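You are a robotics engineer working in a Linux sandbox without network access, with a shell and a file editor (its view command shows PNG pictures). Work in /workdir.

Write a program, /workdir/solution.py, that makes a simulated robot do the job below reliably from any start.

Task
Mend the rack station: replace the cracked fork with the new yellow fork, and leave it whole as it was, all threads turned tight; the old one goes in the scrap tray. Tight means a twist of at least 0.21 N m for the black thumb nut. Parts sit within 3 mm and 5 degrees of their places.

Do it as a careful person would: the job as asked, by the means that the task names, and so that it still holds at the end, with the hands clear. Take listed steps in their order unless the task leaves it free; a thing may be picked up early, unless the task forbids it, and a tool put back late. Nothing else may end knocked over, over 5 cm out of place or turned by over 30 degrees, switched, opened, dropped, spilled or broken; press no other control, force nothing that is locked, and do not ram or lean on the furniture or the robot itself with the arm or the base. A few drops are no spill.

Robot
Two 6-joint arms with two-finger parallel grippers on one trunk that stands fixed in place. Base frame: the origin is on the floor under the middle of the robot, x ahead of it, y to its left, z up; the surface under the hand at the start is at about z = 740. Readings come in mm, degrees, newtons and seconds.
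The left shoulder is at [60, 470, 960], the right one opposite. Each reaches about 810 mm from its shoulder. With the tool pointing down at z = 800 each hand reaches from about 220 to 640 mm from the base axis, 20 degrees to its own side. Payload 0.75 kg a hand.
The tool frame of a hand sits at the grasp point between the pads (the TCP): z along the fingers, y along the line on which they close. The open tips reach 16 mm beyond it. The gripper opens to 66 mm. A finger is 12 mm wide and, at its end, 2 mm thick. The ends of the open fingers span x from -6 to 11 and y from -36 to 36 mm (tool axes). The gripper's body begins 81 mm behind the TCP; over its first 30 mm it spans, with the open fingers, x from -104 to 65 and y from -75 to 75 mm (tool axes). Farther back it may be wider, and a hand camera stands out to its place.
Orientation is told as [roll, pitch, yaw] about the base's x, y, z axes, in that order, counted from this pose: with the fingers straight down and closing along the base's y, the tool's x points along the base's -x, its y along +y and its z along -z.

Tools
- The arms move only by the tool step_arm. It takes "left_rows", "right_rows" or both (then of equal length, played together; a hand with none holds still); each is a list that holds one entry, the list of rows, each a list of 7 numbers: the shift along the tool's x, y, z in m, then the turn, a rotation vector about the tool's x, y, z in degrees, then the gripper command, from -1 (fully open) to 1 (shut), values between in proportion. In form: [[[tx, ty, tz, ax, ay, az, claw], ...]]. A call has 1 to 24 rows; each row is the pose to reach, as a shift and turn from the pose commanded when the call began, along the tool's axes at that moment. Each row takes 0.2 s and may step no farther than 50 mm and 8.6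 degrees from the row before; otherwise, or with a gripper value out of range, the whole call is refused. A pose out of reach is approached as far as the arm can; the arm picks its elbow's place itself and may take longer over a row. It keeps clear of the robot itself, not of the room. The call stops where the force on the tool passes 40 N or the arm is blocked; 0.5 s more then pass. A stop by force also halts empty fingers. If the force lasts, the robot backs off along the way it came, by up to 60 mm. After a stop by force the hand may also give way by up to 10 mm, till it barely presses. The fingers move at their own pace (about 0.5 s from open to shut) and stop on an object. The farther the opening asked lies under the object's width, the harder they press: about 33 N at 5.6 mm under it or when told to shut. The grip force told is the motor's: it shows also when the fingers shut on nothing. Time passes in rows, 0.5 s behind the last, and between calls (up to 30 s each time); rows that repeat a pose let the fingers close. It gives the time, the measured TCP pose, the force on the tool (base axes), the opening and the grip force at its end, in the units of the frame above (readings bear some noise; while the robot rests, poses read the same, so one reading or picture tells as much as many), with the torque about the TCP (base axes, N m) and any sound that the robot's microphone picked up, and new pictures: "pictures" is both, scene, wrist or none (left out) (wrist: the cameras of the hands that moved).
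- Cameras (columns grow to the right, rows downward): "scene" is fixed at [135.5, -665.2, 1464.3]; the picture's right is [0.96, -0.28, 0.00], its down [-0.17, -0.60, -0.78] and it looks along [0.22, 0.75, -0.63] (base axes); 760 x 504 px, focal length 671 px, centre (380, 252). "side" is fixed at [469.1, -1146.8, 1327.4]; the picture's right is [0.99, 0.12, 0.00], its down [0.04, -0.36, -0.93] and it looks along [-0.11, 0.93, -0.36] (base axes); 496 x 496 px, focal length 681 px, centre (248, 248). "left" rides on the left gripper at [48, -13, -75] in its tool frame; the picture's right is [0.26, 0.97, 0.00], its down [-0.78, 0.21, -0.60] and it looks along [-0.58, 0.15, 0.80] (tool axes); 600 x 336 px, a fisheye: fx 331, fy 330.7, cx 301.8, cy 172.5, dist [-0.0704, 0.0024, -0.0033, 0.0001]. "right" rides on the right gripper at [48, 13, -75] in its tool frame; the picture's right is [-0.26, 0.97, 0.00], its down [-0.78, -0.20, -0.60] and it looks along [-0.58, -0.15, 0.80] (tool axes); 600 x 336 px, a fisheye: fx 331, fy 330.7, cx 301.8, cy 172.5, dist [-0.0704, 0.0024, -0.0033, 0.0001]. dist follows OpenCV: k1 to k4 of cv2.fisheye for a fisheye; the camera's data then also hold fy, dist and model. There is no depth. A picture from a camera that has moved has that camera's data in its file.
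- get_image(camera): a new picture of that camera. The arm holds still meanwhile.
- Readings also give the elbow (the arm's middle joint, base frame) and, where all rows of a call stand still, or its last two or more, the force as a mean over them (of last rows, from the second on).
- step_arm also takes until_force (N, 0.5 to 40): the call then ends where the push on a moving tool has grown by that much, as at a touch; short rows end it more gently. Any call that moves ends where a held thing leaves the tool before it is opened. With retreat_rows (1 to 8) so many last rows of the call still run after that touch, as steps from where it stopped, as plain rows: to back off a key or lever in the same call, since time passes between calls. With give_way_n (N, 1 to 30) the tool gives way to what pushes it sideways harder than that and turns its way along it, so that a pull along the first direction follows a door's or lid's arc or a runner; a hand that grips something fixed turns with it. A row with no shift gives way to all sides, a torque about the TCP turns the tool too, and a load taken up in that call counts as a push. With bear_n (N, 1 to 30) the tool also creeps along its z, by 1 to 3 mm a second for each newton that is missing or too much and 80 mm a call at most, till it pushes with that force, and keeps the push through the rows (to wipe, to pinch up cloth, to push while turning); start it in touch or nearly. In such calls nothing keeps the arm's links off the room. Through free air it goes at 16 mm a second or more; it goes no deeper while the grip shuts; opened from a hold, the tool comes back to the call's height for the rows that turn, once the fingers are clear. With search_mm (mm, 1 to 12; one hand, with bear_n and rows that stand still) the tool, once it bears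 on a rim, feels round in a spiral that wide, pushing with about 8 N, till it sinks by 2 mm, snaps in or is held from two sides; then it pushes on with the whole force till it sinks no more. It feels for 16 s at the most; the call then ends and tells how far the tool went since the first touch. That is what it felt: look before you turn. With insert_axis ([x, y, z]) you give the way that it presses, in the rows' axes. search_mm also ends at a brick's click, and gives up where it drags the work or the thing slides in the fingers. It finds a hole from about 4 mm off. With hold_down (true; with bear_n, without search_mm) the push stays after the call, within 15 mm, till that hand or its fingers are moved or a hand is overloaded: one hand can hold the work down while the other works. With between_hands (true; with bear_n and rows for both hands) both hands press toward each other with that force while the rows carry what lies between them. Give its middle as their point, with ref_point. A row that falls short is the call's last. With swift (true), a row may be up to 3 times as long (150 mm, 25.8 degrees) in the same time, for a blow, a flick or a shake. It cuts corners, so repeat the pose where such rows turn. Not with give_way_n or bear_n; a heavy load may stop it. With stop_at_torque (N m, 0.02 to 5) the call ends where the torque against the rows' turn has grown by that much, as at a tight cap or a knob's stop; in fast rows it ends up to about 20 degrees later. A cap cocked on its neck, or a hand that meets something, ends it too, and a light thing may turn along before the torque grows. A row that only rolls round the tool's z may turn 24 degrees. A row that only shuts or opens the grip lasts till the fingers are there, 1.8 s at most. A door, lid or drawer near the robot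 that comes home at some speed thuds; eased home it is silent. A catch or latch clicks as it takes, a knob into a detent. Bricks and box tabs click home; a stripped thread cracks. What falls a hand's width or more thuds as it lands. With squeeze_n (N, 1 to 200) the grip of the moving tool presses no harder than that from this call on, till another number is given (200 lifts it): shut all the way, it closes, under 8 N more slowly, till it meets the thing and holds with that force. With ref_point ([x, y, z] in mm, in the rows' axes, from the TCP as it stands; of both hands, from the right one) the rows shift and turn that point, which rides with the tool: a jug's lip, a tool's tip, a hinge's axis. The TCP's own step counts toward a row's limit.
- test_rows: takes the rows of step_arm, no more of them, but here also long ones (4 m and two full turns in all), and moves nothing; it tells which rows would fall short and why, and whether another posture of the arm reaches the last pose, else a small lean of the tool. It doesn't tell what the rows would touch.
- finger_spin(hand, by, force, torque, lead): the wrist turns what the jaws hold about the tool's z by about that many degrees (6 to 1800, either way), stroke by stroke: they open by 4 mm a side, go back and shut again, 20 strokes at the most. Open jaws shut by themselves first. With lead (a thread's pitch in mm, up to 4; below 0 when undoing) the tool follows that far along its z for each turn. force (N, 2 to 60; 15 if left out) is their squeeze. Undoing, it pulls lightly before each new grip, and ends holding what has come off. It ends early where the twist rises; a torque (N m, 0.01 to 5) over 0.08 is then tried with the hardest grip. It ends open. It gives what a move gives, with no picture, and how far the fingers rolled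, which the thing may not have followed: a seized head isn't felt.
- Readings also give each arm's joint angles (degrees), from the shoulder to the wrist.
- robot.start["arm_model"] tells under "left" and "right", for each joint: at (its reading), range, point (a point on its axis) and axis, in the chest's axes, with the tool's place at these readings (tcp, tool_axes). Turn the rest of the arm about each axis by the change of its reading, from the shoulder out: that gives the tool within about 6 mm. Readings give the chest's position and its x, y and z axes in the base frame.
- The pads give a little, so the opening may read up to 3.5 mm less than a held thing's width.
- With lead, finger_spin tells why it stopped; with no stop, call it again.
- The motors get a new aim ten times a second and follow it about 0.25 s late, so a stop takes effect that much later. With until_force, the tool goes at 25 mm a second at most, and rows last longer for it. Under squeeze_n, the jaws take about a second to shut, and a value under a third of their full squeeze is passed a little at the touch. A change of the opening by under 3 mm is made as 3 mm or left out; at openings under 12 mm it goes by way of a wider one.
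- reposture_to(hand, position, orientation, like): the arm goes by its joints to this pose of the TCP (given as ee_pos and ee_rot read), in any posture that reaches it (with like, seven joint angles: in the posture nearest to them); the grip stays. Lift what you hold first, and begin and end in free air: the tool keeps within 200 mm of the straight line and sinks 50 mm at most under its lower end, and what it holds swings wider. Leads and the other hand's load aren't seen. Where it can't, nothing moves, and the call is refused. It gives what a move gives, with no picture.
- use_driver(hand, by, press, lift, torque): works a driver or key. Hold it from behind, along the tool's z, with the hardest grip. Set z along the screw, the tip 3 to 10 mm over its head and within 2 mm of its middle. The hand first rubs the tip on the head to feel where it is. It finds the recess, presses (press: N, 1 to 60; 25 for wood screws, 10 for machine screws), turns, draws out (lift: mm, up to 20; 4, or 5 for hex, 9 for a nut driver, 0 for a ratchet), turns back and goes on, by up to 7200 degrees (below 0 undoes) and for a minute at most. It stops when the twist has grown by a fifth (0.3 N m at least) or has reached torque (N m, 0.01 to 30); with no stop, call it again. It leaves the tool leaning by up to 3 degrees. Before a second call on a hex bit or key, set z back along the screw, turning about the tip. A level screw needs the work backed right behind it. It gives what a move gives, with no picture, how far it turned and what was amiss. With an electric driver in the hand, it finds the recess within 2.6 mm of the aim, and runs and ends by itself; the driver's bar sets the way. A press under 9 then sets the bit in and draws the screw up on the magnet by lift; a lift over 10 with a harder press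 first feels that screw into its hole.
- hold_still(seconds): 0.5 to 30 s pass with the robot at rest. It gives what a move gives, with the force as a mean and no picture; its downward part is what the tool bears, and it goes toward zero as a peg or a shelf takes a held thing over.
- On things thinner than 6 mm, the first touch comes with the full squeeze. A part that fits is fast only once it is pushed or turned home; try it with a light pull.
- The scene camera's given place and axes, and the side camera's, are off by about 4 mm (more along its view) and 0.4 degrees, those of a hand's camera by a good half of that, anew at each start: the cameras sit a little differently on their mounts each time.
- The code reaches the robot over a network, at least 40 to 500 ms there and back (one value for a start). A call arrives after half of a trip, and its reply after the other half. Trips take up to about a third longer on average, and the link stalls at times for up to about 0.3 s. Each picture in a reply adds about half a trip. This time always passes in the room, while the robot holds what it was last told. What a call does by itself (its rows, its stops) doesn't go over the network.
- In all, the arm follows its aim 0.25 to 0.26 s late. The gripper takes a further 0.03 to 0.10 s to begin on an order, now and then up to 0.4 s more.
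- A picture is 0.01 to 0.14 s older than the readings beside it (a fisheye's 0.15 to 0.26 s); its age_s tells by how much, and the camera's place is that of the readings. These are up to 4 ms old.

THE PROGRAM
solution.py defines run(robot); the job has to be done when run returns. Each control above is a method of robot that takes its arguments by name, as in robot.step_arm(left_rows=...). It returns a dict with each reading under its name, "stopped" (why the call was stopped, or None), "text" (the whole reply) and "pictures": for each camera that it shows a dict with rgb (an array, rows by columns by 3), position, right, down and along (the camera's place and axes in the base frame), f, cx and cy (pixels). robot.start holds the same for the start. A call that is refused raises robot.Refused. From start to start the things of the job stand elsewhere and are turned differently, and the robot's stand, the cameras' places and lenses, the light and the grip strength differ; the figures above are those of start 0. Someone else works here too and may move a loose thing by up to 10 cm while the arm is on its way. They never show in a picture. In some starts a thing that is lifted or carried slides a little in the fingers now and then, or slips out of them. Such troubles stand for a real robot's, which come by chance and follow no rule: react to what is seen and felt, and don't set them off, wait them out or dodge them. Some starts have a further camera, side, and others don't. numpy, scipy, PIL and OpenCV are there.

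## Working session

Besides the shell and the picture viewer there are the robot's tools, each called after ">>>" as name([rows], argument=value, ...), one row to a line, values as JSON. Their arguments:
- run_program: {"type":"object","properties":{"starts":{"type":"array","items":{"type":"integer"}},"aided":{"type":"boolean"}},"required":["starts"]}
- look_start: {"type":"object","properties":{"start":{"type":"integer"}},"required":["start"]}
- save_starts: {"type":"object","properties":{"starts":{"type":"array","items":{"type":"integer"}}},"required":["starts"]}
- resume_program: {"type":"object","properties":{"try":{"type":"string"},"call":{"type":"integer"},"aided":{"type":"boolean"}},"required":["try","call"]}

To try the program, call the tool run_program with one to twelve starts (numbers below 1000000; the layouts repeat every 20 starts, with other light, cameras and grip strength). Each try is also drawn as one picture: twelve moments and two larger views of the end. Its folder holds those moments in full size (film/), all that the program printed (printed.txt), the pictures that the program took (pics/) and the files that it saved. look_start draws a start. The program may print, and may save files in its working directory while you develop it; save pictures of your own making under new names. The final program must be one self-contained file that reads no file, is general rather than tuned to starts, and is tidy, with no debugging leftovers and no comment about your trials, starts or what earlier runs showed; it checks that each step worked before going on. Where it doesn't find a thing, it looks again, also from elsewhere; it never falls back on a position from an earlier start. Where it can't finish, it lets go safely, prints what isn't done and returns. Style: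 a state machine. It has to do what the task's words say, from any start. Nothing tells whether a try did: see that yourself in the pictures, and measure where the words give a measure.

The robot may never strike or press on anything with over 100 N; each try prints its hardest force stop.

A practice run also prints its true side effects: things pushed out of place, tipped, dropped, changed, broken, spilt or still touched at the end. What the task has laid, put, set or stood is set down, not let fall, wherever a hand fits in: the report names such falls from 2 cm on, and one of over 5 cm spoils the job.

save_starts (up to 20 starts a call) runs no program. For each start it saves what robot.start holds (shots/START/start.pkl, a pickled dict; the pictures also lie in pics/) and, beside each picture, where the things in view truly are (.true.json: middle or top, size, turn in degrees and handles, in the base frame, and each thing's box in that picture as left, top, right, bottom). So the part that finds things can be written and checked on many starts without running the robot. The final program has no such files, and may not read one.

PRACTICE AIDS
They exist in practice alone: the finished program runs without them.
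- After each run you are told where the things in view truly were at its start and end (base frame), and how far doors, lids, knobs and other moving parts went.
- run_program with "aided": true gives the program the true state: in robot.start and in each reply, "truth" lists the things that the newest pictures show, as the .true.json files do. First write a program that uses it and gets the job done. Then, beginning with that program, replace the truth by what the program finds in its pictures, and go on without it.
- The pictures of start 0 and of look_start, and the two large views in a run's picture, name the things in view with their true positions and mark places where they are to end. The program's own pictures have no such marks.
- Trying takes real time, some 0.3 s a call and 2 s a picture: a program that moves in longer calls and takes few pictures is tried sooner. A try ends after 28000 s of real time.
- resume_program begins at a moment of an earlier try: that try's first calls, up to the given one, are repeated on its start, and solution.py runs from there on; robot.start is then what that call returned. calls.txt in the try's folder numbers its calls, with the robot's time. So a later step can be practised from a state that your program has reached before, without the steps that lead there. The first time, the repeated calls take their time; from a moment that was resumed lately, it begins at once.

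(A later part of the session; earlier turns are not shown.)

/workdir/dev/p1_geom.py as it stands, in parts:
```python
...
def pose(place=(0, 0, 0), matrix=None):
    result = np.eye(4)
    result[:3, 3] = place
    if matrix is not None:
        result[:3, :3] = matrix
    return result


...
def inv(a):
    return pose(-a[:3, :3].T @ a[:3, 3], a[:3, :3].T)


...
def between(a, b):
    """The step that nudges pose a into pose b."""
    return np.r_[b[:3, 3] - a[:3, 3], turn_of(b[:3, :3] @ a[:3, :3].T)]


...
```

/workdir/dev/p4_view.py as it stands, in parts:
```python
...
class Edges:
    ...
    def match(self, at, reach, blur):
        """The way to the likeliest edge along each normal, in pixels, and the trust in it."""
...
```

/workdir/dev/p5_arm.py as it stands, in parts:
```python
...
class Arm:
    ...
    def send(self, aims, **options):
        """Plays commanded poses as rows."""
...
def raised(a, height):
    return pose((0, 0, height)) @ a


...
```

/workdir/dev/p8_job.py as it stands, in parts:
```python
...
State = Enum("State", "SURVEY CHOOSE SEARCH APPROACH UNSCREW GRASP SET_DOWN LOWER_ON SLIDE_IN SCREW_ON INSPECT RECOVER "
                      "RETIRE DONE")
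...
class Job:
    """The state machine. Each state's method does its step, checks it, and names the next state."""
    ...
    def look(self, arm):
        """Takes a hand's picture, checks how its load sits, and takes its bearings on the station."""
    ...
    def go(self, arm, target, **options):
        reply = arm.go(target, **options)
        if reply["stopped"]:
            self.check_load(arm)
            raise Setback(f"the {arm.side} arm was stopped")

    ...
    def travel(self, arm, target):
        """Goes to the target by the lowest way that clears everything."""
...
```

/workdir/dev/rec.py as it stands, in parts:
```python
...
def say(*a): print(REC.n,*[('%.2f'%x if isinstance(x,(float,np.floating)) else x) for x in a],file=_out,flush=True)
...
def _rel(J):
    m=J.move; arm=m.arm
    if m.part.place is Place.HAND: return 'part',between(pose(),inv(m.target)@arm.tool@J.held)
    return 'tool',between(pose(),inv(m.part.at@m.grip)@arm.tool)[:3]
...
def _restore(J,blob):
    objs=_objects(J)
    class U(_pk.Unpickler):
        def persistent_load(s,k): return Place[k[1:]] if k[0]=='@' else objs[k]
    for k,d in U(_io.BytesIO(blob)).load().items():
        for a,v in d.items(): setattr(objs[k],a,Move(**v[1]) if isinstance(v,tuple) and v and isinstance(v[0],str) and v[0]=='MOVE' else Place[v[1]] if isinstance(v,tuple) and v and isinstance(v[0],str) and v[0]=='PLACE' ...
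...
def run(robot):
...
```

```bash
cd /workdir && cat dev/p8_job.py
```

```text
# --------------------------------------------------------------------------
# The job
# --------------------------------------------------------------------------

State = Enum("State", "SURVEY CHOOSE SEARCH APPROACH UNSCREW GRASP SET_DOWN LOWER_ON SLIDE_IN SCREW_ON INSPECT RECOVER "
                      "RETIRE DONE")

PITCH = 1.25
STROKE_END = 160.0
TIGHT_TWIST = 0.34
MAX_SETBACKS = 25


def flat_doubt(shift, yaw):
    return spread(shift, shift, 0.05, 0.05, 0.05, yaw)


def turned_doubt(doubt, frame):
    turned = np.kron(np.eye(2), frame[:3, :3])
    return turned @ doubt @ turned.T


class Job:
    """The state machine. Each state's method does its step, checks it, and names the next state."""

    def __init__(self, robot):
        self.robot = robot
        self.arms = [Arm(robot, "left"), Arm(robot, "right")]
        self.kit = Kit()
        self.station = self.ground = None
        self.move = None
        self.held = None
        self.setbacks = 0

    def run(self, state=State.SURVEY):
        while state is not State.DONE:
            try:
                state = getattr(self, state.name.lower())()
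            except (Setback, self.robot.Refused) as trouble:
                self.setbacks += 1
                print(f"{state.name.lower()}: {trouble}")
                state = State.DONE if state is State.RETIRE else State.RECOVER

    # Seeing.

    def things(self, *but):
        return [(BASE, self.station)] + self.kit.things(*but)

    def load_of(self, arm):
        """The part in this hand, if any."""
        if self.move and self.move.arm is arm and self.move.part.place is Place.HAND:
            return self.move.part
        return None

    def look(self, arm):
        """Takes a hand's picture, checks how its load sits, and takes its bearings on the station."""
        view = arm.look()
        load = self.load_of(arm)
        if load:
            self.watch_load(arm, view, load)
            view.blockers.append((load.shape, inv(arm.mount) @ self.held))
        firm = [part for part in self.kit.all if part.place is Place.SEAT and part.tight]
        group = [(BASE, pose())] + [(part.shape, inv(self.station) @ part.at) for part in firm]
        arm.sight(view, group, self.station, others=self.kit.things(*firm), least=0.4)
        return view

    def watch_load(self, arm, view, load):
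        """Follows a part that slides in the fingers."""
        if abs(arm.gap - load.width) > 5:
            load.place, load.at = Place.LOST, arm.tool @ self.held
            raise Setback(f"{load.name} has left the hand")
        back = inv(arm.tool @ arm.mount)
        others = [(shape, back @ at) for shape, at in self.things()]
        pivot = inv(self.held) @ TIPS
        group, guess = [(load.shape, inv(pivot))], inv(arm.mount) @ TIPS
        still, slid = (locate(view, group, guess, turned_doubt(spread(*sigmas), guess), others)
                       for sigmas in ((0.3, 0.3, 0.3, 0.3, 0.5, 0.3), (3.5, 0.6, 3.5, 1, 6, 1)))
        fit = slid if slid.score > still.score + 0.06 else still
        if fit.score > 0.35:
            self.held = arm.mount @ fit.at @ inv(pivot)

    def confirm(self, arm, view, part, shift=6.0):
        """Measures anew where a part stands that no hand holds. Tells whether it is there."""
        yaw = 0.05 if not part.period else 0.7 if part is self.kit.holder else shift
        at, _ = arm.sight(view, part.group, part.at, flat_doubt(shift, yaw), self.things(part), least=0.42)
        if at is not None:
            part.at = at
        return at is not None

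    def insist(self, arm, view, part):
        if not self.confirm(arm, view, part):
            part.place = Place.LOST
            raise Setback(f"{part.name} is not where it was")

    def sights(self):
        """Pictures of the whole table from ever more places, each with its camera's pose."""
        view = View(self.robot.get_image(camera="scene")["pictures"]["scene"])
        yield view, view.told
        for shift in ((0, 0, 0), (70, -110, -30), (40, 60, -50)):
            for arm in self.arms:
                self.park(arm, shift)
                view = arm.look() if self.station is None else self.look(arm)
                yield view, arm.tool @ arm.mount
                self.park(arm)

    def pick_out(self, view, camera, group, spots, yaws, others=(), tint=None):
        """The best fit of the group anywhere on the spots: its pose and its score."""
        back = inv(camera)
        doubt = turned_doubt(spread(5, 5, 1.5, 0.7, 0.7, 5), back)
        fits = [locate(view, group, back @ at, doubt, [(shape, back @ place) for shape, place in others], tries=1)
                for at in scan(view, camera, group, spots, yaws, others, tint)]
        best = max((fit for fit in fits if fit.count > 20), key=lambda fit: fit.score, default=None)
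        if best is None:
            return None, 0.0
        at = camera @ best.at
        return upright(*at[:2, 3], spots[0, 2], yaw_of(at)), best.score

    def find(self, part, sights):
        """Looks for a part on the table until a picture shows it well."""
        x, y = self.station[:2, 3]
        spots = grid(max(x - 280, STAND_FRONT), x + 80, y - 360, y + 340, 4)
        yaws = np.arange(0, part.period or 1, 6 if part is self.kit.tray else 10)
        best, best_score = None, 0.45
        for view, camera in sights:
            at, score = self.pick_out(view, camera, part.group, spots, yaws, self.things(part), part.tint)
            if score > best_score:
                best, best_score = at, score
            if best_score > 0.6:
                break
        if best is None:
            raise Setback(f"{part.name} is nowhere to be seen")
        if part.at is not None and part.period == 180 and abs(wrap(yaw_of(best) - yaw_of(part.at))) > 90:
            best = best @ rolled(180)
        part.place, part.at = Place.TABLE, best

    # Moving.

    def go(self, arm, target, **options):
        reply = arm.go(target, **options)
        if reply["stopped"]:
            self.check_load(arm)
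            raise Setback(f"the {arm.side} arm was stopped")

    def check_load(self, arm):
        load = self.load_of(arm)
        if load and abs(arm.gap - load.width) > 5:
            load.place, load.at = Place.LOST, arm.tool @ self.held
            raise Setback(f"{load.name} has left the hand")

    def travel(self, arm, target):
        """Goes to the target by the lowest way that clears everything."""
        target, begin = arm.within_reach(target), arm.tool
        corners = [begin, target]
        if self.ground is not None:
            relief = Relief(self.ground, self.things())
            points = np.r_[HAND_BODY, finger_points(arm.gap)]
            if self.load_of(arm):
                points = np.r_[points, carry(self.held, self.move.part.cloud)]
            for level in np.arange(min(begin[2, 3], target[2, 3]), 1100, 12.0):
                corners = [arm.within_reach(raised(end, max(level - end[2, 3], 0))) for end in (begin, target)]
                if all(relief.room(carry(tool, points), 16) > 14 for tool in arm.course(*corners, 12.0)):
                    break
        for stop in (*corners, target):
            if np.abs(between(arm.tool, stop)).max() > 4:
                self.go(arm, stop)

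    def park(self, arm, shift=(0, 0, 0)):
        """Takes a hand up and out to its own side, from where its camera overlooks the table."""
        side = 1 if arm.side == "left" else -1
        x, y, z = np.array([230, 330, 1030]) + shift
        middle = (450, 0) if self.station is None else self.station[:2, 3] - (60, 0)
        self.travel(arm, hand_at(x, side * y, z, np.degrees(np.arctan2(middle[1] - side * y, middle[0] - x))))

    def press_down(self, arm, depth, step=4.0):
        """Lowers the hand by steps until it comes to rest on something, by depth at most."""
        begin = arm.tool
        for lowered in np.arange(step, depth + step, step):
            before = arm.tool[2, 3]
            self.go(arm, raised(begin, -lowered), pace=2.0, free=False)
            if arm.tool[2, 3] > max(begin[2, 3] - lowered + 2.5, before - 0.6 * step):
                return True
        return False

    def let_go(self, place):
        """Opens the hand, draws it up clear of the part and measures where that stands."""
        part, arm = self.move.part, self.move.arm
        at = arm.tool @ self.held
        arm.fingers_to(part.opening)
        floor = self.move.target[2, 3] + (part.rest if place is Place.SEAT else 0)
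        part.place, part.at = place, upright(*at[:2, 3], floor, yaw_of(at))
        self.go(arm, raised(arm.tool, self.clear_height() + 10), pace=15.0, free=False)
        return self.look(arm)

    def clear_height(self):
        """How far over its grip the fingertips are clear of the part's top."""
        return self.move.part.top + 26 - self.move.grip[2, 3]

    # States.

    def survey(self):
        kit = self.kit
        for arm in self.arms:
            self.park(arm)
        seated = [kit.old_fork, kit.bar, *kit.nuts, kit.holder]
        group = [(BASE, pose())] + [(part.shape, part.seat) for part in seated]
        for view, camera in self.sights():
            at, score = self.pick_out(view, camera, group, grid(280, 640, -300, 300, 5), range(-30, 31, 10))
            if score > 0.45:
                self.station = at
                break
        else:
            raise Setback("the station is nowhere to be seen")
        for part in seated:
            part.place, part.at = Place.SEAT, self.station @ part.seat
        sights = self.sights()
        first = list(islice(sights, 3))
        for part in (kit.tray, kit.new_fork):
            self.find(part, chain(first, sights))
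        self.ground = ground_heights(first, self.things(), self.station)
        return State.CHOOSE

    def choose(self):
        if any(part.place is Place.LOST for part in self.kit.all):
            return State.SEARCH
        loose = [nut for nut in self.kit.nuts if nut.place is Place.SEAT and not nut.tight]
        if loose and self.kit.new_fork.place is Place.SEAT:
            self.move = Planner(loose[0], self.kit, self.arms, self.station, self.ground).fetch(Place.SEAT)
        elif self.kit.need():
            self.move = next_move(self.kit, self.arms, self.station, self.ground)
        else:
            return State.INSPECT
        self.move.part.at = self.move.start
        return State.APPROACH

    def search(self):
        for arm in self.arms:
            self.park(arm)
        for part in self.kit.all:
            if part.place is Place.LOST:
                self.find(part, self.sights())
        return State.CHOOSE

    def approach(self):
        """Comes down over the part with open fingers, looking at each height."""
        part, arm, grip = self.move.part, self.move.arm, self.move.grip
        self.park(self.arms[arm is self.arms[0]])
        clear = self.clear_height()
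        self.travel(arm, raised(part.at @ grip, clear + 45))
        arm.fingers_to(part.opening)
        for height in (clear, 0, 0):
            view = self.look(arm)
            if part.place is not Place.SEAT:
                self.insist(arm, view, part)
                if np.abs(between(self.move.start, part.at)).max() > 12:
                    return State.CHOOSE
            if height or arm.tool[2, 3] > (part.at @ grip)[2, 3] + 6:
                self.go(arm, raised(part.at @ grip, height), pace=10.0)
        arm.settle(arm.within_reach(part.at @ grip), 0.9, 1.5, 4)
        if np.abs(between(arm.tool, part.at @ grip)[:3]).max() > 3:
            raise Setback(f"the fingers don't get around {part.name}")
        if part in self.kit.nuts and part.place is Place.SEAT:
            return State.SCREW_ON if self.move.goal is Place.SEAT else State.UNSCREW
        return State.GRASP

    def shut_on(self):
        part, arm = self.move.part, self.move.arm
        arm.fingers_to(0)
        if abs(arm.gap - part.width) > 3.5:
            arm.fingers_to(part.opening)
            raise Setback(f"the fingers missed {part.name}")

    def grasp(self):
        part, arm = self.move.part, self.move.arm
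        self.shut_on()
        self.confirm(arm, self.look(arm), part, 0.5 if part.place is Place.SEAT else 1.5)
        self.held = inv(arm.tool) @ part.at
        seated, part.place = part.place is Place.SEAT, Place.HAND
        begin = arm.tool
        if seated and part is self.kit.holder:
            for back in (8, 16, 24, 32, 42, 55):
                self.go(arm, pose(self.station[:3, :3] @ (-back, 0, 1.5)) @ begin, pace=4.0, free=False)
        else:
            self.go(arm, raised(begin, part.lift + 4 if seated else 16), pace=4.0, free=False)
        self.check_load(arm)
        if np.linalg.norm(between(begin, arm.tool)[:3]) < (part.lift - 6 if seated else 6):
            raise Setback(f"{part.name} does not come free")
        return self.carry_state()

    def carry_state(self):
        if self.move.goal is not Place.SEAT:
            return State.SET_DOWN
        return State.SLIDE_IN if self.move.part is self.kit.holder else State.LOWER_ON

    def wind_back(self, end):
        """Opens the fingers, turns the wrist to the end of its range and takes the nut anew."""
        nut, arm = self.move.part, self.move.arm
        arm.fingers_to(nut.opening)
        arm.roll(end - arm.twist)
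        tool = nut.at @ self.move.grip
        arm.settle(tool @ rolled(yaw_of(inv(tool) @ arm.tool)), 1.3, 2.5, 3)
        self.shut_on()

    def unscrew(self):
        nut, arm = self.move.part, self.move.arm
        nut.tight = False
        for _ in range(14):
            self.wind_back(STROKE_END)
            before = arm.twist
            arm.roll(-STROKE_END - arm.twist)
            height = (inv(self.station @ nut.seat) @ nut.at)[2, 3]
            nut.at = raised(nut.at, min(PITCH * (before - arm.twist) / 360, nut.rest - height))
            if height > nut.rest - 3.5:
                begin = arm.tool
                self.go(arm, raised(begin, 10), free=False)
                if arm.tool[2, 3] > begin[2, 3] + 4:
                    self.held, nut.place = inv(begin) @ nut.at, Place.HAND
                    self.go(arm, raised(begin, nut.lift), free=False)
                    return State.SET_DOWN
                self.go(arm, begin, free=False)
        raise Setback(f"{nut.name} does not come off")

    def set_down(self):
        move, tray = self.move, self.kit.tray
        part, arm = move.part, move.arm
        self.look(arm)
        for _ in range(3):
            part.at = arm.tool @ self.held
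            planner = Planner(part, self.kit, self.arms, self.station, self.ground)
            move.target = planner.put_away(arm, inv(self.held), move.goal, move.target)
            self.travel(arm, raised(move.target, 60 if move.goal is Place.TRAY else 30) @ inv(self.held))
            view = self.look(arm)
            if move.goal is not Place.TRAY:
                break
            before = tray.at
            if not self.confirm(arm, view, tray):
                self.find(tray, chain([(view, arm.tool @ arm.mount)], self.sights()))
            move.target = tray.at @ inv(before) @ move.target
            if np.abs(between(before, tray.at)).max() < 10:
                break
        self.go(arm, raised(move.target, 7) @ inv(self.held), pace=8.0)
        self.look(arm)
        arm.settle(raised(move.target, 7) @ inv(self.held), 2.0, 2.0, 3)
        touched = self.press_down(arm, 20)
        self.check_load(arm)
        if not touched or abs((arm.tool @ self.held)[2, 3] - move.target[2, 3]) > 6:
            raise Setback(f"{part.name} does not come to stand")
        self.insist(arm, self.let_go(move.goal), part)
        return State.CHOOSE

    def lower_on(self):
        """Threads the part onto its pins or studs."""
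        part, arm, seat = self.move.part, self.move.arm, self.move.target
        self.travel(arm, raised(seat, part.lead + 30) @ inv(self.held))
        self.look(arm)
        self.go(arm, raised(seat, part.lead + 4) @ inv(self.held), pace=8.0)
        for attempt in range(10):
            self.look(arm)
            angle = 2.4 * attempt
            aim = pose(0.45 * np.sqrt(max(attempt - 1, 0)) * np.array([np.cos(angle), np.sin(angle), 0])) @ seat
            arm.settle(raised(aim, part.lead + 3) @ inv(self.held), 0.5, 1.5, 6)
            self.go(arm, raised(aim, part.lead - 8) @ inv(self.held), pace=1.5, free=False)
            if (arm.tool @ self.held)[2, 3] < seat[2, 3] + part.lead - 3.5:
                break
            self.look(arm)
            self.go(arm, raised(seat, part.lead + 4) @ inv(self.held), pace=8.0, free=False)
        else:
            raise Setback(f"{part.name} does not go on")
        self.press_down(arm, part.lead + 8)
        self.check_load(arm)
        if (arm.tool @ self.held)[2, 3] > seat[2, 3] + part.rest + 3:
            raise Setback(f"{part.name} sticks on its way down")
        part.tight = False
        view = self.let_go(Place.SEAT)
        part.at = raised(seat, part.rest)
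        if not self.confirm(arm, view, part, 0.7):
            raise Setback(f"{part.name} is not on its seat")
        part.tight = part not in self.kit.nuts
        return State.CHOOSE

    def screw_on(self):
        nut, arm = self.move.part, self.move.arm
        for _ in range(14):
            self.wind_back(-STROKE_END)
            self.go(arm, raised(arm.tool, -2), free=False)
            before = arm.twist
            reply = arm.roll(STROKE_END - arm.twist, stop_at_torque=0.15)
            height = (inv(self.station @ nut.seat) @ nut.at)[2, 3]
            nut.at = raised(nut.at, -min(PITCH * (arm.twist - before) / 360, height))
            if reply["stopped"]:
                break
        for _ in range(25):
            if arm.twist > STROKE_END:
                self.wind_back(-STROKE_END)
            arm.roll(4)
            if abs(arm.torque[2]) > TIGHT_TWIST:
                nut.tight, nut.at = True, self.station @ nut.seat
                break
        arm.fingers_to(nut.opening)
        self.go(arm, raised(arm.tool, 30), free=False)
        return State.CHOOSE

    def slide_in(self):
        """Slides the holder's groove into the fork."""
        part, arm, seat = self.move.part, self.move.arm, self.move.target

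        def tool(back, height):
            return pose(self.station[:3, :3] @ (-back, 0, height)) @ seat @ inv(self.held)

        self.travel(arm, tool(62, 15))
        self.look(arm)
        for height in (1.7, 3.2, 0.2, 1.7, 4.7, -1.3):
            self.go(arm, tool(52, height), pace=6.0)
            self.look(arm)
            arm.settle(tool(50, height), 0.8, 0.8, 6)
            for back in (40, 32, 24, 16, 8, 0, -5):
                self.go(arm, tool(back, height), pace=3.0, free=False)
                short = -(inv(seat) @ arm.tool @ self.held)[0, 3]
                if short > back + 4:
                    break
            if short < 2:
                break
        else:
            raise Setback(f"{part.name} does not go into the fork")
        self.press_down(arm, 8)
        part.tight = False
        view = self.let_go(Place.SEAT)
        if not self.confirm(arm, view, part, 2.0):
            raise Setback(f"{part.name} is not on its seat")
        part.tight = True
        return State.CHOOSE

    def inspect(self):
        return State.RETIRE

    def recover(self):
        return State.RETIRE

    def retire(self):
        for arm in self.arms:
            self.park(arm)
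        return State.DONE


def run(robot):
    Job(robot).run()
```

```bash
cd /workdir && cat dev/p3_parts.py dev/p7_plan.py
```

```text
def finger_shapes(side):
    """A finger's blade and knuckle; the blade's tip lies at y = 0."""
    def at(x, y, z):
        return np.array([x, side * y, z])

    front = [at(8.7, 0, 14.9), at(8.7, 1.7, 14.9), at(14.9, 15.4, -16), at(21.3, 26.5, -46)]
    back = [at(-1.2, 0, 14.9), at(-12.2, 3.0, -16), at(-23.0, 6.0, -46)]
    blade = Shape(1.5)
    blade.solid(front + back + [at(-1.2, 1.7, 14.9), at(25.7, 8, -67), at(25.7, 33, -67), at(-30.6, 8, -67),
                                at(-30.6, 33, -67)], BLACK)
    for a, b in [(back[0], front[0]), *zip(front, front[1:]), *zip(back, back[1:])]:
        blade.edge(a, b, 0.3)
    knuckle = Shape(1.0)
    knuckle.round(12.0, 12.0, 3.0, 25.5, BLACK, rims=())
    return blade, knuckle


FINGERS = {side: finger_shapes(side) for side in (-1, 1)}


def fingers(gap):
    """The fingers in the tool's frame."""
    group = []
    for side, (blade, knuckle) in FINGERS.items():
        group.append((blade, pose((0, side * gap / 2, 0))))
        group.append((knuckle, pose((16.3, side * gap / 2, -52.8), turn((-90 * side, 0, 0)))))
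    return group


# The station's frame: origin on the table under the block's middle, the fork reaching out along -x.
BLOCK_TOP = 70.0
BAR_SEAT = 84.0
NUT_SEAT = 96.0
STUD_TOP = 110.5
PIN_TOP = 80.0
STUD_Y = 48.0
PIN_Y = 14.0
SLOT_X = -60.0
HOLDER_SEAT = 28.0
TRAY_FLOOR = 4.0
TABLE_Z = 740.0


def base_shape():
    shape = Shape()
    shape.box(-29.8, 29.8, -84.8, 84.8, 0, 6.2, BLACK)
    shape.box(-24.6, 24.6, -65.6, 65.6, 6.2, BLOCK_TOP, WHITE)
    label = [(-24.7, -60.3, 38.7), (-24.7, -25.8, 38.7), (-24.7, -25.8, 55.3), (-24.7, -60.3, 55.3)]
    shape.solid(label + [(x + 0.02, y, z) for x, y, z in label], BLACK)
    for a, b in zip(label, label[1:] + label[:1]):
        shape.edge(a, b)
    for side in (-1, 1):
        shape.round(3.9, 3.9, BLOCK_TOP, STUD_TOP, STEEL, (0, side * STUD_Y))
        shape.round(3.0, 3.0, BLOCK_TOP, PIN_TOP, STEEL, (0, side * PIN_Y))
    return shape


def fork_shape(look):
    """Origin on the underside, between the two holes."""
    shape = Shape()
    shape.box(-23.8, 22, -28, 28, 0, 14, look)
    for side in (-1, 1):
        arc = [(SLOT_X + 18.5 * np.cos(a), side * 18.5 * np.sin(a)) for a in np.radians(np.linspace(0, 90, 7))]
        prong = [(-73, side * 18.5), (-82, side * 21.6), (-82, side * 26), (-76.2, side * 28)]
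        for z in (0, 10):
            shape.outline(arc + prong + [(-23.8, side * 28)], z, closed=False)
        shape.prism([arc[-1], *prong, (SLOT_X, side * 28)], 0, 10, look, edges=False)
        for a, b in zip(arc[::2], arc[2::2]):
            shape.prism([a, b, (b[0], side * 28), (-23.8, side * 28), (-23.8, a[1])], 0, 10, look, edges=False)
        shape.spot(3.2, 14, (0, side * PIN_Y), DARK_STEEL)
    return shape


def bar_shape():
    """Origin under the middle; the bar lies along y."""
    shape = Shape()
    shape.box(-12, 12, -62, 62, 0, 12, STEEL)
    for side in (-1, 1):
        shape.spot(4.8, 12, (0, side * STUD_Y), BLACK)
    return shape


def nut_shape():
    """Origin under the hub."""
    shape = Shape(1.5)
    shape.round(8.05, 8.05, 0, 7.1, BLACK, rims=(0,))
    shape.round(14.7, 14.7, 7.1, 19, BLACK)
    return shape


def holder_shape():
    """Origin under the nose; the flanges' flats face along x."""
    shape = Shape()
    for z0, z1 in ((35, 38.5), (52, 55.8)):
        rim = ring(23.3, 0, count=24)
        rim[:, 0] = np.clip(rim[:, 0], -20.9, 20.9)
        shape.solid(np.r_[rim + (0, 0, z0), rim + (0, 0, z1)], BEIGE)
        for z in (z0, z1):
            shape.circle(23.3, z, keep=lambda points: np.abs(points[:, 0]) < 20.5)
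            for x in (-20.9, 20.9):
                shape.edge((x, -10, z), (x, 10, z))
    shape.round(15.4, 15.4, 0, 5.4, BLACK, rims=(0,))
    shape.round(18.2, 18.2, 5.4, 22, BLACK)
    shape.round(14, 14, 22, 35, DARK_STEEL, rims=())
    shape.round(18, 18, 38.5, 52, DARK_STEEL, rims=())
    shape.round(15.8, 8.4, 55.8, 104.8, OLIVE)
    shape.round(8.05, 8.05, 104.8, 108.4, BLACK)
    shape.round(3.5, 3.5, 108.4, 119.5, BLACK, rims=())
    shape.round(6, 6, 119.5, 123.5, BLACK)
    return shape


def tray_shape():
    """Origin under the middle; the long sides lie along x."""
    shape = Shape(4.0)
    shape.box(-88, 88, -58, 58, 0, TRAY_FLOOR, RED, edges=False)
    for side in (-1, 1):
        shape.box(-90, 90, side * 57, side * 60, 0, 25, RED, edges=False)
        shape.box(side * 87, side * 90, -60, 60, 0, 25, RED, edges=False)
        for z in (0, 25):
            shape.edge((-90, side * 60, z), (90, side * 60, z), 8)
            shape.edge((side * 90, -60, z), (side * 90, 60, z), 8)
    return shape


BASE = base_shape()
TRAY = tray_shape()
OLD_FORK = fork_shape(OCHRE)
NEW_FORK = fork_shape(YELLOW)
BAR = bar_shape()
NUT = nut_shape()
HOLDER = holder_shape()


# --------------------------------------------------------------------------
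# The parts, and the choice of arm, grip and place for each move
# --------------------------------------------------------------------------

Place = Enum("Place", "SEAT TABLE TRAY HAND LOST")
BETWEEN_ARMS = pose((320, 0, TABLE_Z))


class Setback(Exception):
    """A step has not worked out."""


class Part:
    """A loose thing: what is known of its kind, and where it is believed to be."""

    def __init__(self, name, shape, seat=None, grips=(), width=0.0, opening=FULL_GAP, lead=0.0, rest=0.0, period=360,
                 tint=None):
        self.name, self.shape, self.seat, self.grips = name, shape, seat, grips
        self.width, self.opening = width, opening
        self.lead, self.rest = lead, rest
        self.period, self.tint = period, tint
        self.top = shape.points[:, 2].max()
        self.cloud = shape.points[::3]
        self.place, self.at = Place.LOST, None
        self.tight = True

    @property
    def lift(self):
        """How far it must rise in its seat's direction to come free."""
        return self.lead + 8

    @property
    def group(self):
        return [(self.shape, pose())]


class Kit:
    """All loose things of the job. A part's lead is the height over its seat at which it meets its pins or studs."""

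    def __init__(self):
        fork_grips = [hand_at(-18, 0, 20, 0, 20), hand_at(-22, 0, 18.5, 180, -18), hand_at(-28, 0, 19, 0),
                      hand_at(-30, 0, 19, 180), hand_at(-16, 0, 20, 0, 32), hand_at(-20, 0, 20, 180, 20),
                      hand_at(-20, 0, 18.5, 0, -18)]
        bar_grips = [hand_at(0, 12 * side, 20, -90 * side, lean) for lean in (0, 8, 16, -12) for side in (1, -1)]
        fork = dict(seat=pose((0, 0, BLOCK_TOP)), grips=fork_grips, width=55.0, lead=PIN_TOP - BLOCK_TOP)
        self.old_fork = Part("the cracked fork", OLD_FORK, tint=OCHRE, **fork)
        self.new_fork = Part("the yellow fork", NEW_FORK, tint=YELLOW, **fork)
        self.bar = Part("the clamp bar", BAR, pose((0, 0, BAR_SEAT)), bar_grips, 23.6, 45.0, STUD_TOP - BAR_SEAT, period=180)
        self.nuts = [Part(f"the {name} nut", NUT, pose((0, side * STUD_Y, NUT_SEAT)),
                          [hand_at(0, 0, 25, -side * yaw) for yaw in (50, 20, 80)], 28.6, 44.0, STUD_TOP - NUT_SEAT,
                          rest=8.0, period=0) for name, side in (("right", -1), ("left", 1))]
        self.holder = Part("the tool holder", HOLDER, pose((SLOT_X, 0, HOLDER_SEAT)),
                           [hand_at(0, 0, 76, yaw) for yaw in (60, -60, 30, -30, 0, 90, -90, 135, -135)], 29.5, period=180)
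        self.tray = Part("the scrap tray", TRAY, period=180, tint=RED)
        self.all = [self.old_fork, self.new_fork, self.bar, *self.nuts, self.holder, self.tray]

    def things(self, *but):
        return [(part.shape, part.at) for part in self.all if part not in but and part.place not in (Place.HAND, Place.LOST)]

    def need(self):
        """The part that has to move next and its goal, or None when all are where they belong."""
        if self.old_fork.place is Place.SEAT:
            for part in (self.holder, *self.nuts, self.bar):
                if part.place is Place.SEAT:
                    return part, Place.TABLE
        if self.old_fork.place is not Place.TRAY:
            return self.old_fork, Place.TRAY
        for part in (self.new_fork, self.bar, *self.nuts[::-1], self.holder):
            if part.place is not Place.SEAT:
                return part, Place.SEAT
        return None


@dataclass
class Move:
    """One part's way from its start to a target; grip is the tool's pose in the part's frame."""
    part: Part
    arm: Arm
    grip: np.ndarray
    start: np.ndarray
    goal: Place
    target: np.ndarray


class Planner:
    """Finds a way for one part among all the others. Variants above zero shuffle the choice of spots."""

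    def __init__(self, part, kit, arms, station, ground, variant=0):
        self.part, self.kit, self.arms, self.station, self.variant = part, kit, arms, station, variant
        self.relief = Relief(ground, [(BASE, station)] + kit.things(part))
        self.seat = station @ part.seat
        self.extra = 0

    def can(self, arm, tool, lift=12.0):
        return (arm.chain.stretch(tool) < WRIST_REACH + 10 and self.relief.admits(tool, self.part.opening, self.extra)
                and arm.reaches(tool, lift))

    def holds(self):
        """Each arm with each grip, the better ones first. A nut may be held at a slight lean to reach its stud."""
        arms = sorted(self.arms, key=lambda arm: arm.chain.stretch(self.seat @ pose(matrix=DOWN)))
        for grip in self.part.grips:
            for arm in arms:
                if self.part in self.kit.nuts:
                    leant = inv(self.seat) @ arm.within_reach(self.seat @ grip, self.part.lift)
                    if arm is arms[0] and tilt_of(leant) < 10:
                        yield arm, leant
                    if arm is arms[0] and self.part.place is Place.SEAT:
                        continue
                yield arm, grip

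    def starts(self, at, holds, seated=False):
        """The holds that can take the part at this pose, each with that pose as turned for it."""
        turns = (0,) if self.part.period or seated else sorted(range(-150, 181, 30), key=abs)
        for arm, grip in holds:
            for angle in turns:
                if self.can(arm, at @ rolled(angle) @ grip, self.part.lift if seated else 12.0):
                    yield arm, grip, at @ rolled(angle)
                    break

    def targets(self, goal):
        """The poses that the part may be put in, the better ones first."""
        if goal is Place.SEAT:
            return [self.seat]
        if goal is Place.TRAY:
            spots = carry(self.kit.tray.at, sheet(-36, 36, -16, 16, TRAY_FLOOR, 9))
            spots, margin = spots[np.argsort(np.linalg.norm(spots - self.kit.tray.at[:3, 3], axis=1))], 8
        else:
            spots, margin = self.free_spots(), 16 + self.extra
        yaws = yaw_of(self.part.at) + np.array(sorted(range(-165, 181, 15), key=abs))
        centring = pose(-self.part.shape.middle * (1, 1, 0))
        turned = [rolled(yaw) @ centring for yaw in yaws[:1 if self.part is self.kit.holder else None]]
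        clouds = [carry(at, self.part.cloud) for at in turned]
        return (pose(spot) @ at for spot in spots for at, cloud in zip(turned, clouds)
                if self.relief.room(cloud + spot, margin) > -0.5)

    def free_spots(self):
        """Bare spots around the station: near it for low parts, away from all work for the tall holder."""
        x, y = self.station[:2, 3]
        spots = grid(x - 210, x + 31, y - 285, y + 271, 15)

        def away(at):
            return np.linalg.norm(spots - at[:3, 3], axis=1)

        if self.part is self.kit.holder:
            work = [self.station, self.kit.tray.at, self.kit.new_fork.at @ pose(NEW_FORK.middle)]
            cost = -np.min([away(at) for at in work], axis=0) - 0.5 * away(BETWEEN_ARMS)
        elif self.part in (self.kit.old_fork, self.kit.new_fork):
            cost = away(BETWEEN_ARMS)
        else:
            cost = away(self.seat) + 2 * np.maximum(170 - away(BETWEEN_ARMS), 0)
        cost += np.random.default_rng([self.variant, self.kit.all.index(self.part)]).normal(0, 25 * self.variant, len(spots))
        return [spot for spot in spots[np.argsort(cost)]
                if self.relief.room(spot[None], 44 if self.part is self.kit.holder else 30) > -0.5]

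    def ends(self, goal, holds):
        """Each target with each of the holds that can bring the part there."""
        for target in self.targets(goal):
            for hold in holds:
                if self.can(hold[0], target @ hold[1], self.part.lift if goal is Place.SEAT else 12.0):
                    yield hold, target

    def fetch(self, goal):
        """The move that brings the part to the goal, or to a spot on the table from where another hold can."""
        part, holds = self.part, list(self.holds())
        for relay, self.extra in ((False, 10), (False, 0), (True, 10), (True, 0), (False, -4), (True, -4)):
            starts = list(self.starts(part.at, holds, part.place is Place.SEAT))
            later = [hold for hold in holds if relay and any(self.ends(goal, [hold]))]
            if not starts or relay and not later:
                continue
            for (arm, grip, at), target in self.ends(Place.TABLE if relay else goal, starts):
                if not relay or any(self.starts(target, later)):
                    return Move(part, arm, grip, at, Place.TABLE if relay else goal, target)
        return None

    def put_away(self, arm, grip, goal, wished):
        """The target for the part that this arm holds: the one wished for, if that will do."""
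        self.extra = -4
        for angle in (0,) if self.part.period else sorted(range(-165, 181, 15), key=abs):
            if (self.relief.room(carry(wished, self.part.cloud), 6) > -0.5 and self.can(arm, wished @ rolled(angle) @ grip)):
                return wished @ rolled(angle)
        for self.extra in (10, 0, -4):
            for _, target in self.ends(goal, [(arm, grip)]):
                return target
        raise Setback(f"there is no room for {self.part.name}")


def rehearse(kit, arms, station, ground, variant, aside=None):
    """Plays the rest of the job through in thought, first moving a part aside. Gives the moves and whether they end it."""
    states = [(part.place, part.at) for part in kit.all]
    moves, need = [], (aside, Place.TABLE) if aside else kit.need()
    while need and len(moves) < 16:
        move = Planner(need[0], kit, arms, station, ground, variant).fetch(need[1])
        if move is None:
            break
        moves.append(move)
        move.part.place, move.part.at = move.goal, move.target
        need = kit.need()
    for part, (place, at) in zip(kit.all, states):
        part.place, part.at = place, at
    return moves, need is None


def next_move(kit, arms, station, ground):
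    """The first move of a way that ends the job, else of the way that gets farthest."""
    parked = [part for part in (kit.holder, kit.bar, *kit.nuts) if part.place is Place.TABLE]
    trials = [(variant, None) for variant in range(6)] + [(variant, part) for variant in (1, 3) for part in parked]
    best = []
    for variant, aside in trials:
        moves, whole = rehearse(kit, arms, station, ground, variant, aside)
        if whole:
            return moves[0]
        if not aside and len(moves) > len(best):
            best = moves
    if not best:
        raise Setback(f"no hand can move {kit.need()[0].name}")
    return best[0]
```

```bash
cd /workdir && cat dev/rec.py dev/opts.py dev/mk.sh dev/o.sh dev/base.py dev/pics.py
```

```text
# ---- development wrapper ----
import pickle as _pk, traceback as _tb, sys as _sys, io as _io, os as _os, glob as _glob, time as _time
np.set_printoptions(precision=1,suppress=True,linewidth=200)
_out=open('out.txt','w')
class _Rec:
    def __init__(s,r,start,n0=0): s.__dict__.update(r=r,start=start,log=[('start',{},start)],n0=n0,last=r.start,seen={})
    @property
    def n(s): return s.n0+len(s.log)-1
    def __getattr__(s,n):
        a=getattr(s.r,n)
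        if n=='Refused': return a
        def f(**k):
            res=a(**k); s.log.append((n,k,res)); s.__dict__['last']={**s.last,**res}
            if res.get('stopped') or res.get('sound'): say('  !',str(res.get('stopped'))[:90],res.get('sound') or '')
            if 'out of reach' in res.get('text',''): say('  ! out of reach')
            return res
        return f
def say(*a): print(REC.n,*[('%.2f'%x if isinstance(x,(float,np.floating)) else x) for x in a],file=_out,flush=True)
def _nm(J,shape): return {BASE:'base',NUT:'nut',BAR:'bar',OLD_FORK:'old',NEW_FORK:'new',HOLDER:'holder',TRAY:'tray'}.get(shape,'fingers')
_TN={'old':'cracked fork','new':'yellow fork','bar':'clamp bar','nut':'black thumb nut','holder':'empty tool holder','tray':'scrap tray'}
def _truth(J,part,at):
    T=REC.last.get('truth') or []; S0=getattr(J,'S0',None)
    c=[t for t in T if t['name']==_TN[_nm(J,part.shape)]]
    if not c or S0 is None: return ''
    mid=carry(S0@inv(J.station)@at,part.shape.middle); t=min(c,key=lambda t:np.linalg.norm(t['centre']-mid))
    return 'true-belief %s yaw %.0f tilt %.0f/%.0f'%(np.round(t['centre']-mid).astype(int),wrap(t['yaw']+90-yaw_of(S0@inv(J.station)@at),180) if part.period else 0,t['tilt'],tilt_of(at))
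def _patch(cls,name):
    def deco(f):
        old=getattr(cls,name); setattr(cls,name,lambda *a,**k:f(old,*a,**k))
    return deco
@_patch(Arm,'sight')
def _(old,arm,view,group,at,*a,**k):
    t0=arm.tool; r=old(arm,view,group,at,*a,**k); nm=_nm(JOB,group[0][0]); d=between(t0,arm.tool)
    if nm=='base':
        if r[1].count>20 and (r[1].score<.45 or np.abs(d).max()>1.2) or VERB: say('  see',arm.side[0],r[1].score,r[1].count,d)
    elif r[0] is None or r[1].score<.5 or np.abs(between(at,r[0])).max()>2.5 or VERB: say('  '+nm,r[1].score,r[1].count,None if r[0] is None else between(at,r[0])[[0,1,5]],d if np.abs(d).max()>1 else '')
    return r
@_patch(Job,'watch_load')
def _(old,J,arm,view,load):
    h=J.held; old(J,arm,view,load); d=between(h,J.held); back=inv(arm.tool@arm.mount); at=inv(arm.mount)@J.held
    e=Edges(view,load.group,at,[(s,back@p) for s,p in J.things()]); sc=e.score(at)
    if VERB or sc<.4 or np.abs(d).max()>1: say('  held',sc,len(e.points),d,_truth(J,load,arm.tool@J.held))
@_patch(Job,'pick_out')
def _(old,J,view,camera,group,*a,**k):
    r=old(J,view,camera,group,*a,**k); say('  pick',_nm(J,group[0][0]),r[1],None if r[0] is None else (r[0][:2,3],round(yaw_of(r[0])))); return r
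def _rel(J):
    m=J.move; arm=m.arm
    if m.part.place is Place.HAND: return 'part',between(pose(),inv(m.target)@arm.tool@J.held)
    return 'tool',between(pose(),inv(m.part.at@m.grip)@arm.tool)[:3]
@_patch(Job,'go')
def _(old,J,arm,target,**k):
    try: old(J,arm,target,**k)
    finally:
        if (VERB or STATE in LOUD) and J.move and k.get('free') is False: say('  go',*_rel(J),'lag',between(arm.tool,target)[:3],'F',arm.force,'gap',arm.gap)
@_patch(Arm,'settle')
def _(old,arm,target,*a,**k):
    n=REC.n; r=old(arm,target,*a,**k)
    if VERB or not r: say('  settle',r,REC.n-n,between(arm.tool,target))
    return r
@_patch(Arm,'roll')
def _(old,arm,angle,*a,**k):
    t=arm.twist; r=old(arm,angle,*a,**k)
    if arm.gap<35 and (VERB or STATE in LOUD): say('  roll %.0f got %.1f'%(angle,arm.twist-t),'Tz',float(arm.torque[2]),'z',float((inv(JOB.station)@arm.tool)[2,3]),'gap',arm.gap)
    return r
def _objects(J): return dict([('robot',J.robot),('job',J),('kit',J.kit)]+[(a.side,a) for a in J.arms]+[(p.name,p) for p in J.kit.all])
_SKIP=('robot','chain','shape','grips','cloud','arms','kit','all','seat','width','opening','lead_','rest','period','tint','top','name')
def _snap(J,state):
    objs=_objects(J); ids={id(o):k for k,o in objs.items()}
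    data={k:{a:(('MOVE',vars(v)) if isinstance(v,Move) else ('PLACE',v.name) if isinstance(v,Place) else v) for a,v in vars(o).items() if a not in _SKIP and not (a=='lead' and isinstance(o,Part))} for k,o in objs.items() if k not in('robot','kit')}
    class P(_pk.Pickler):
        def persistent_id(s,o): return ids.get(id(o)) or ('@'+o.name if isinstance(o,Place) else None)
    b=_io.BytesIO(); P(b).dump(data); SNAPS[REC.n]=(state.name,b.getvalue())
def _restore(J,blob):
    objs=_objects(J)
    class U(_pk.Unpickler):
        def persistent_load(s,k): return Place[k[1:]] if k[0]=='@' else objs[k]
    for k,d in U(_io.BytesIO(blob)).load().items():
        for a,v in d.items(): setattr(objs[k],a,Move(**v[1]) if isinstance(v,tuple) and v and isinstance(v[0],str) and v[0]=='MOVE' else Place[v[1]] if isinstance(v,tuple) and v and isinstance(v[0],str) and v[0]=='PLACE' else v)
def _state(st):
    @_patch(Job,st.name.lower())
    def _(old,J):
        global STATE
        STATE=st.name; _snap(J,st); m=J.move; t0=_time.process_time()
        if st.name=='APPROACH':
            gi=[i for i,q in enumerate(m.part.grips) if np.allclose(q,m.grip)]
            say('==',m.part.name,m.arm.side,'grip',gi or '~%.0f'%tilt_of(m.grip),m.part.place.name,'->',m.goal.name,(inv(J.station)@m.target)[:2,3],'t=%d'%REC.last['time_s'])
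        elif st.name not in('CHOOSE',): say(st.name)
        try: r=old(J)
        except Exception as e: say('  SETBACK',repr(e)[:200]); raise
        if st.name=='SURVEY':
            tr={t['name']:t for t in REC.start.get('truth',[])}
            if 'clamp bar' in tr: J.S0=upright(*tr['clamp bar']['centre'][:2],740)
            cv2.imwrite('ground.png',np.clip(Relief(J.ground,J.things()).heights[0]-740,0,127).astype(np.uint8)[::-1,::-1]*2)
        if st.name in('SET_DOWN','LOWER_ON','SLIDE_IN') and _truth(J,m.part,m.part.at): say('  placed',between(m.target,m.part.at),_truth(J,m.part,m.part.at))
        if _time.process_time()-t0>25: say('  cpu',_time.process_time()-t0)
        return r
for _s in State:
    if _s.name!='DONE': _state(_s)
SNAPS={}; STATE=''
exec(open('/workdir/dev/opts.py').read())
def run(robot):
    global REC,JOB
    try:
        if RESUME:
            old=_pk.load(open(_glob.glob('/workdir/runs/%s*/snaps.pkl'%RESUME[0])[0],'rb')); name,blob=old['snaps'][RESUME[1]]
            SNAPS.update({k:v for k,v in old['snaps'].items() if k<RESUME[1]})
            REC=_Rec(robot,old['start'],RESUME[1]); JOB=Job(REC); _restore(JOB,blob); JOB.run(State[name])
        else:
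            REC=_Rec(robot,robot.start); JOB=Job(REC); JOB.run()
        say('END t=%d setbacks %d'%(REC.last['time_s'],JOB.setbacks))
    except Exception: say(_tb.format_exc()); print(_tb.format_exc()[-900:])
    finally:
        _pk.dump(dict(start=REC.start,snaps=SNAPS),open('snaps.pkl','wb')); _pk.dump([None]*REC.n0+REC.log,open('log.pkl','wb'))
RESUME=None; VERB=False; LOUD=('LOWER_ON','SCREW_ON','SLIDE_IN')
cd /workdir/dev; cat p1_geom.py p2_shapes.py p3_parts.py p4_view.py p5_arm.py p6_room.py p7_plan.py p8_job.py "$@" > ../solution.py
sed 's/  */ /g; s/\.0,/,/g; s/\.0\]/]/g; s/\[ /[/g; s/ \]/]/g; s/(the readings.*//; s/the force on the tool passed its limit/FORCE/' /workdir/runs/$1*/out.txt | cut -c1-${2:-170}
exec(open('/workdir/dev/model0.py').read()); exec(open('/workdir/dev/p3_parts.py').read()); exec(open('/workdir/dev/p5_arm.py').read())
def log(run):
    import glob
    return pickle.load(open(sorted(glob.glob('/workdir/runs/%s*/log.pkl'%run))[0],'rb'))
class Fake:
    def __init__(s,start): s.start=start
def replay(L,side):
    """yields index, arm (absorbed), commanded joints"""
    a=Arm(Fake(L[0][2]),side)
    for i,(n,k,r) in enumerate(L):
        if n=='step_arm' and side+'_rows' in k:
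            row=np.array(k[side+'_rows'][0][-1]); a.aim=a.aim@pose(row[:3]*1000,turn(row[3:6])); a.absorb(r)
            yield i,a,a.chain.solve(a.aim,a.joints),r
SEATS=dict(fork=(OLD_FORK,pose((0,0,70))),bar=(BAR,pose((0,0,84))),left=(NUT,pose((0,48,96))),right=(NUT,pose((0,-48,96))),holder=(HOLDER,pose((-60,0,28))))
def sights(L,verbose=False):
    """replays the KF; yields index, arm, view, seats, station pose, fit, correction"""
    tr={t['name']:t for t in L[0][2]['truth']}; c=tr['clamp bar']['centre']; S=upright(c[0],c[1],740)
    want=dict(fork=('cracked fork',(-30,0,77)),bar=('clamp bar',(0,0,90)),left=('black thumb nut',(0,48,105)),right=('black thumb nut',(0,-48,105)),holder=('empty tool holder',(-60,0,91)))
    seats=dict(SEATS); F=Fake(L[0][2]); arms={h:Arm(F,h) for h in ('left','right')}
    for i,(n,k,r) in enumerate(L):
        if 'left_ee_pos' in r:
            for a in arms.values(): a.absorb(r)
        if n=='get_image' and k['camera'] in arms:
            a=arms[k['camera']]; F.get_image=lambda camera:r
            for key,(name,p) in want.items():
                d=[np.linalg.norm(t['centre']-carry(S,p)) for t in r['truth'] if t['name']==name]
                if key in seats and d and min(d)>1.8 and (name!='black thumb nut' or min(d)<60 or len(d)==2): del seats[key]
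            v=a.look(); t0=a.tool; at,f=a.sight(v,[(BASE,pose())]+list(seats.values()),S,least=.35)
            yield i,a,v,dict(seats),S,f,between(t0,a.tool)
exec(open('/workdir/dev/p6_room.py').read())
def truths(things):
    d={t['name']:t for t in things}; r={}
    c=d['clamp bar']['centre']; r['S']=upright(c[0],c[1],740)
    t=d['yellow fork']; r['F']=upright(*t['centre'][:2],740,t['yaw']+90)@pose((30,0,0))
    t=d['scrap tray']; r['T']=upright(*t['centre'][:2],740,t['yaw']+90)
    return r
exec(open('/workdir/dev/p7_plan.py').read())
def calls(run,side,a,b):
    """commanded vs measured, for calls a..b"""
    L=log(run); st=pickle.load(open(sorted(__import__('glob').glob('/workdir/runs/%s*/snaps.pkl'%run))[0],'rb'))['start']; arm=Arm(Fake(st),side); first=True
    for i,e in enumerate(L):
        if e is None: continue
        n,k,r=e
        if n=='step_arm' and side+'_rows' in k:
            row=np.array(k[side+'_rows'][0][-1]); arm.aim=arm.aim@pose(row[:3]*1000,turn(row[3:6])); arm.absorb(r); aim=arm.aim
            if r['stopped'] or 'out of reach' in r['text']: arm.aim=arm.read
            if a<=i<=b: yield i,arm,aim,k,r
import sys; exec(open('/workdir/dev/base.py').read())
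L=log(sys.argv[1]); sc=float(sys.argv[3]); ims=[]
for i in sys.argv[4:]:
    for h,p in L[int(i)][2]['pictures'].items():
        im=cv2.resize(np.ascontiguousarray(p['rgb']),None,fx=sc,fy=sc,interpolation=cv2.INTER_CUBIC); cv2.putText(im,i,(3,18),0,.6,(0,255,0),2); ims.append(im)
mont(ims,'v/m.png',int(sys.argv[2]))
```

```bash
cd /workdir && python - <<'E'
s=open('dev/rec.py').read()
s=s.replace("JOB=Job(REC); _restore(JOB,blob); JOB.run(State[name])","JOB=Job(REC); _restore(JOB,blob); EXP(JOB) if EXP else JOB.run(State[name])")
s=s.replace("SNAPS={}; STATE=''","SNAPS={}; STATE=''; EXP=None")
open('dev/rec.py','w').write(s)
E
cat > dev/opts.py <<'E'
RESUME=('016_start1',245); VERB=False; LOUD=('LOWER_ON','SCREW_ON','SLIDE_IN')
def EXP(J):
    import re
    part, arm, seat = J.move.part, J.move.arm, J.move.target
    J.travel(arm, raised(seat, part.lead+30) @ inv(J.held)); J.look(arm)
    for k,(dx,dy) in enumerate([(0,0),(1.5,0),(0,1.5),(-1.5,0),(0,-1.5),(2,2)]):
        J.go(arm, raised(seat, part.lead+14)@inv(J.held)); J.look(arm)
        aim = pose((dx,dy,0))@seat
        J.go(arm, raised(aim, part.lead+4)@inv(J.held), pace=2)
        say('before', dx,dy,*_rel(J)); t=REC.last['time_s']; off=between(arm.read,arm.aim)
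        axis = arm.aim[:3,:3].T @ (0,0,-1)
        r = arm.send([arm.aim]*2, bear_n=8, search_mm=3, insert_axis=[float(x) for x in axis])
        txt=r['text']
        say(txt[:900] if k==0 else [l for l in txt.split('\n') if not re.match(r'^(left|right|chest|time|truth)',l)][:3])
        say('after', *_rel(J), 'dt',r['time_s']-t,'F',arm.force,'off',off)
        arm.aim=arm.read
        J.look(arm); say('seen', *_rel(J))
        r0=arm.read; arm.send([raised(r0,h) for h in (5,10,15,20,25,30,35,35)]); say('up35',between(r0,arm.read))
E
sh dev/mk.sh rec.py; sh dev/o.sh 016 | sed -n '/^245/,$p' | head -70
```

```text
245 LOWER_ON
257 settle False 6 [-1.2 0.1 -0.3 0. 0. 0.1]
258 go part [0.7 -1.3 10.3 -0.2 -0.4 0.] lag [-0.6 1.2 -8.2] F [-2. 2.7 7.4] gap 55.50
260 go part [-2.2 2.3 12.1 0.7 0.5 -0.] lag [2. -2. 1.8] F [0.1 -0.7 -2.9] gap 55.50
264 go part [0.4 -0.8 9.7 -0. -0.2 0.1] lag [-0.3 0.9 -7.6] F [-2.4 2.2 6.9] gap 55.50
266 go part [-2.5 1.5 10.9 0.4 0.5 -0.] lag [2.3 -1.4 2.9] F [1.3 -2. -1.8] gap 55.50
270 go part [1.2 -2.7 11. -0.5 -0.6 0.1] lag [-1. 2. -8.8] F [-2.8 1.1 6.6] gap 55.50
272 go part [-1.2 -0.8 12.8 0.2 0.2 -0.2] lag [1.2 0.8 1.1] F [2.9 -5.2 -1.4] gap 55.50
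279 settle False 6 [-0. -0.6 0.3 -0.3 -0.1 -0.]
280 go part [-0.1 -0.5 3.2 0. 0.1 -0.1] lag [0.5 0.9 -1.2] F [0. 0. 0.6] gap 55.50
281 go part [0.1 -0.2 1.2 0.2 -0. 0.1] lag [-0.2 -0.1 -1.9] F [-4. 7.2 3.4] gap 55.50
282 go part [0.2 -0.4 1. 0.2 -0. 0.1] lag [-0.3 0.1 -5.7] F [-3.8 4. 6.4] gap 55.50
284 go tool [-9.6 -0.9 -29.1] lag [-0.7 -0.6 -0.9] F [-0.4 -0.8 -2.1] gap 66.10
285 placed [0.5 -0.3 0. 0. -0. -0.] true-belief [0 0 0] yaw 0 tilt 0/0
285 == the clamp bar left grip [2] TABLE -> SEAT [0. 0.] t=579
298 settle False 4 [-0.2 -0.9 1. 0. -0. -0.2]
298 GRASP
300 bar 0.44 178 [0.5 0.2 -0.2] 
301 LOWER_ON
313 settle False 6 [0.4 -0.1 8. -0.5 -0.5 -0.2]
314 go part [-0.2 0.2 22.6 -0.1 -0. 0.] lag [0.2 -0.2 -4.] F [6.1 -6.5 -2.3] gap 23.60
315 go part [-0.7 0.6 22.9 0. 0.1 0.] lag [0.4 -0.4 -4.4] F [0.6 -0.1 -4.8] gap 23.60
315 SETBACK Setback('the clamp bar sticks on its way down')
315 RECOVER
315 RETIRE
318 END t=647 setbacks 1
```

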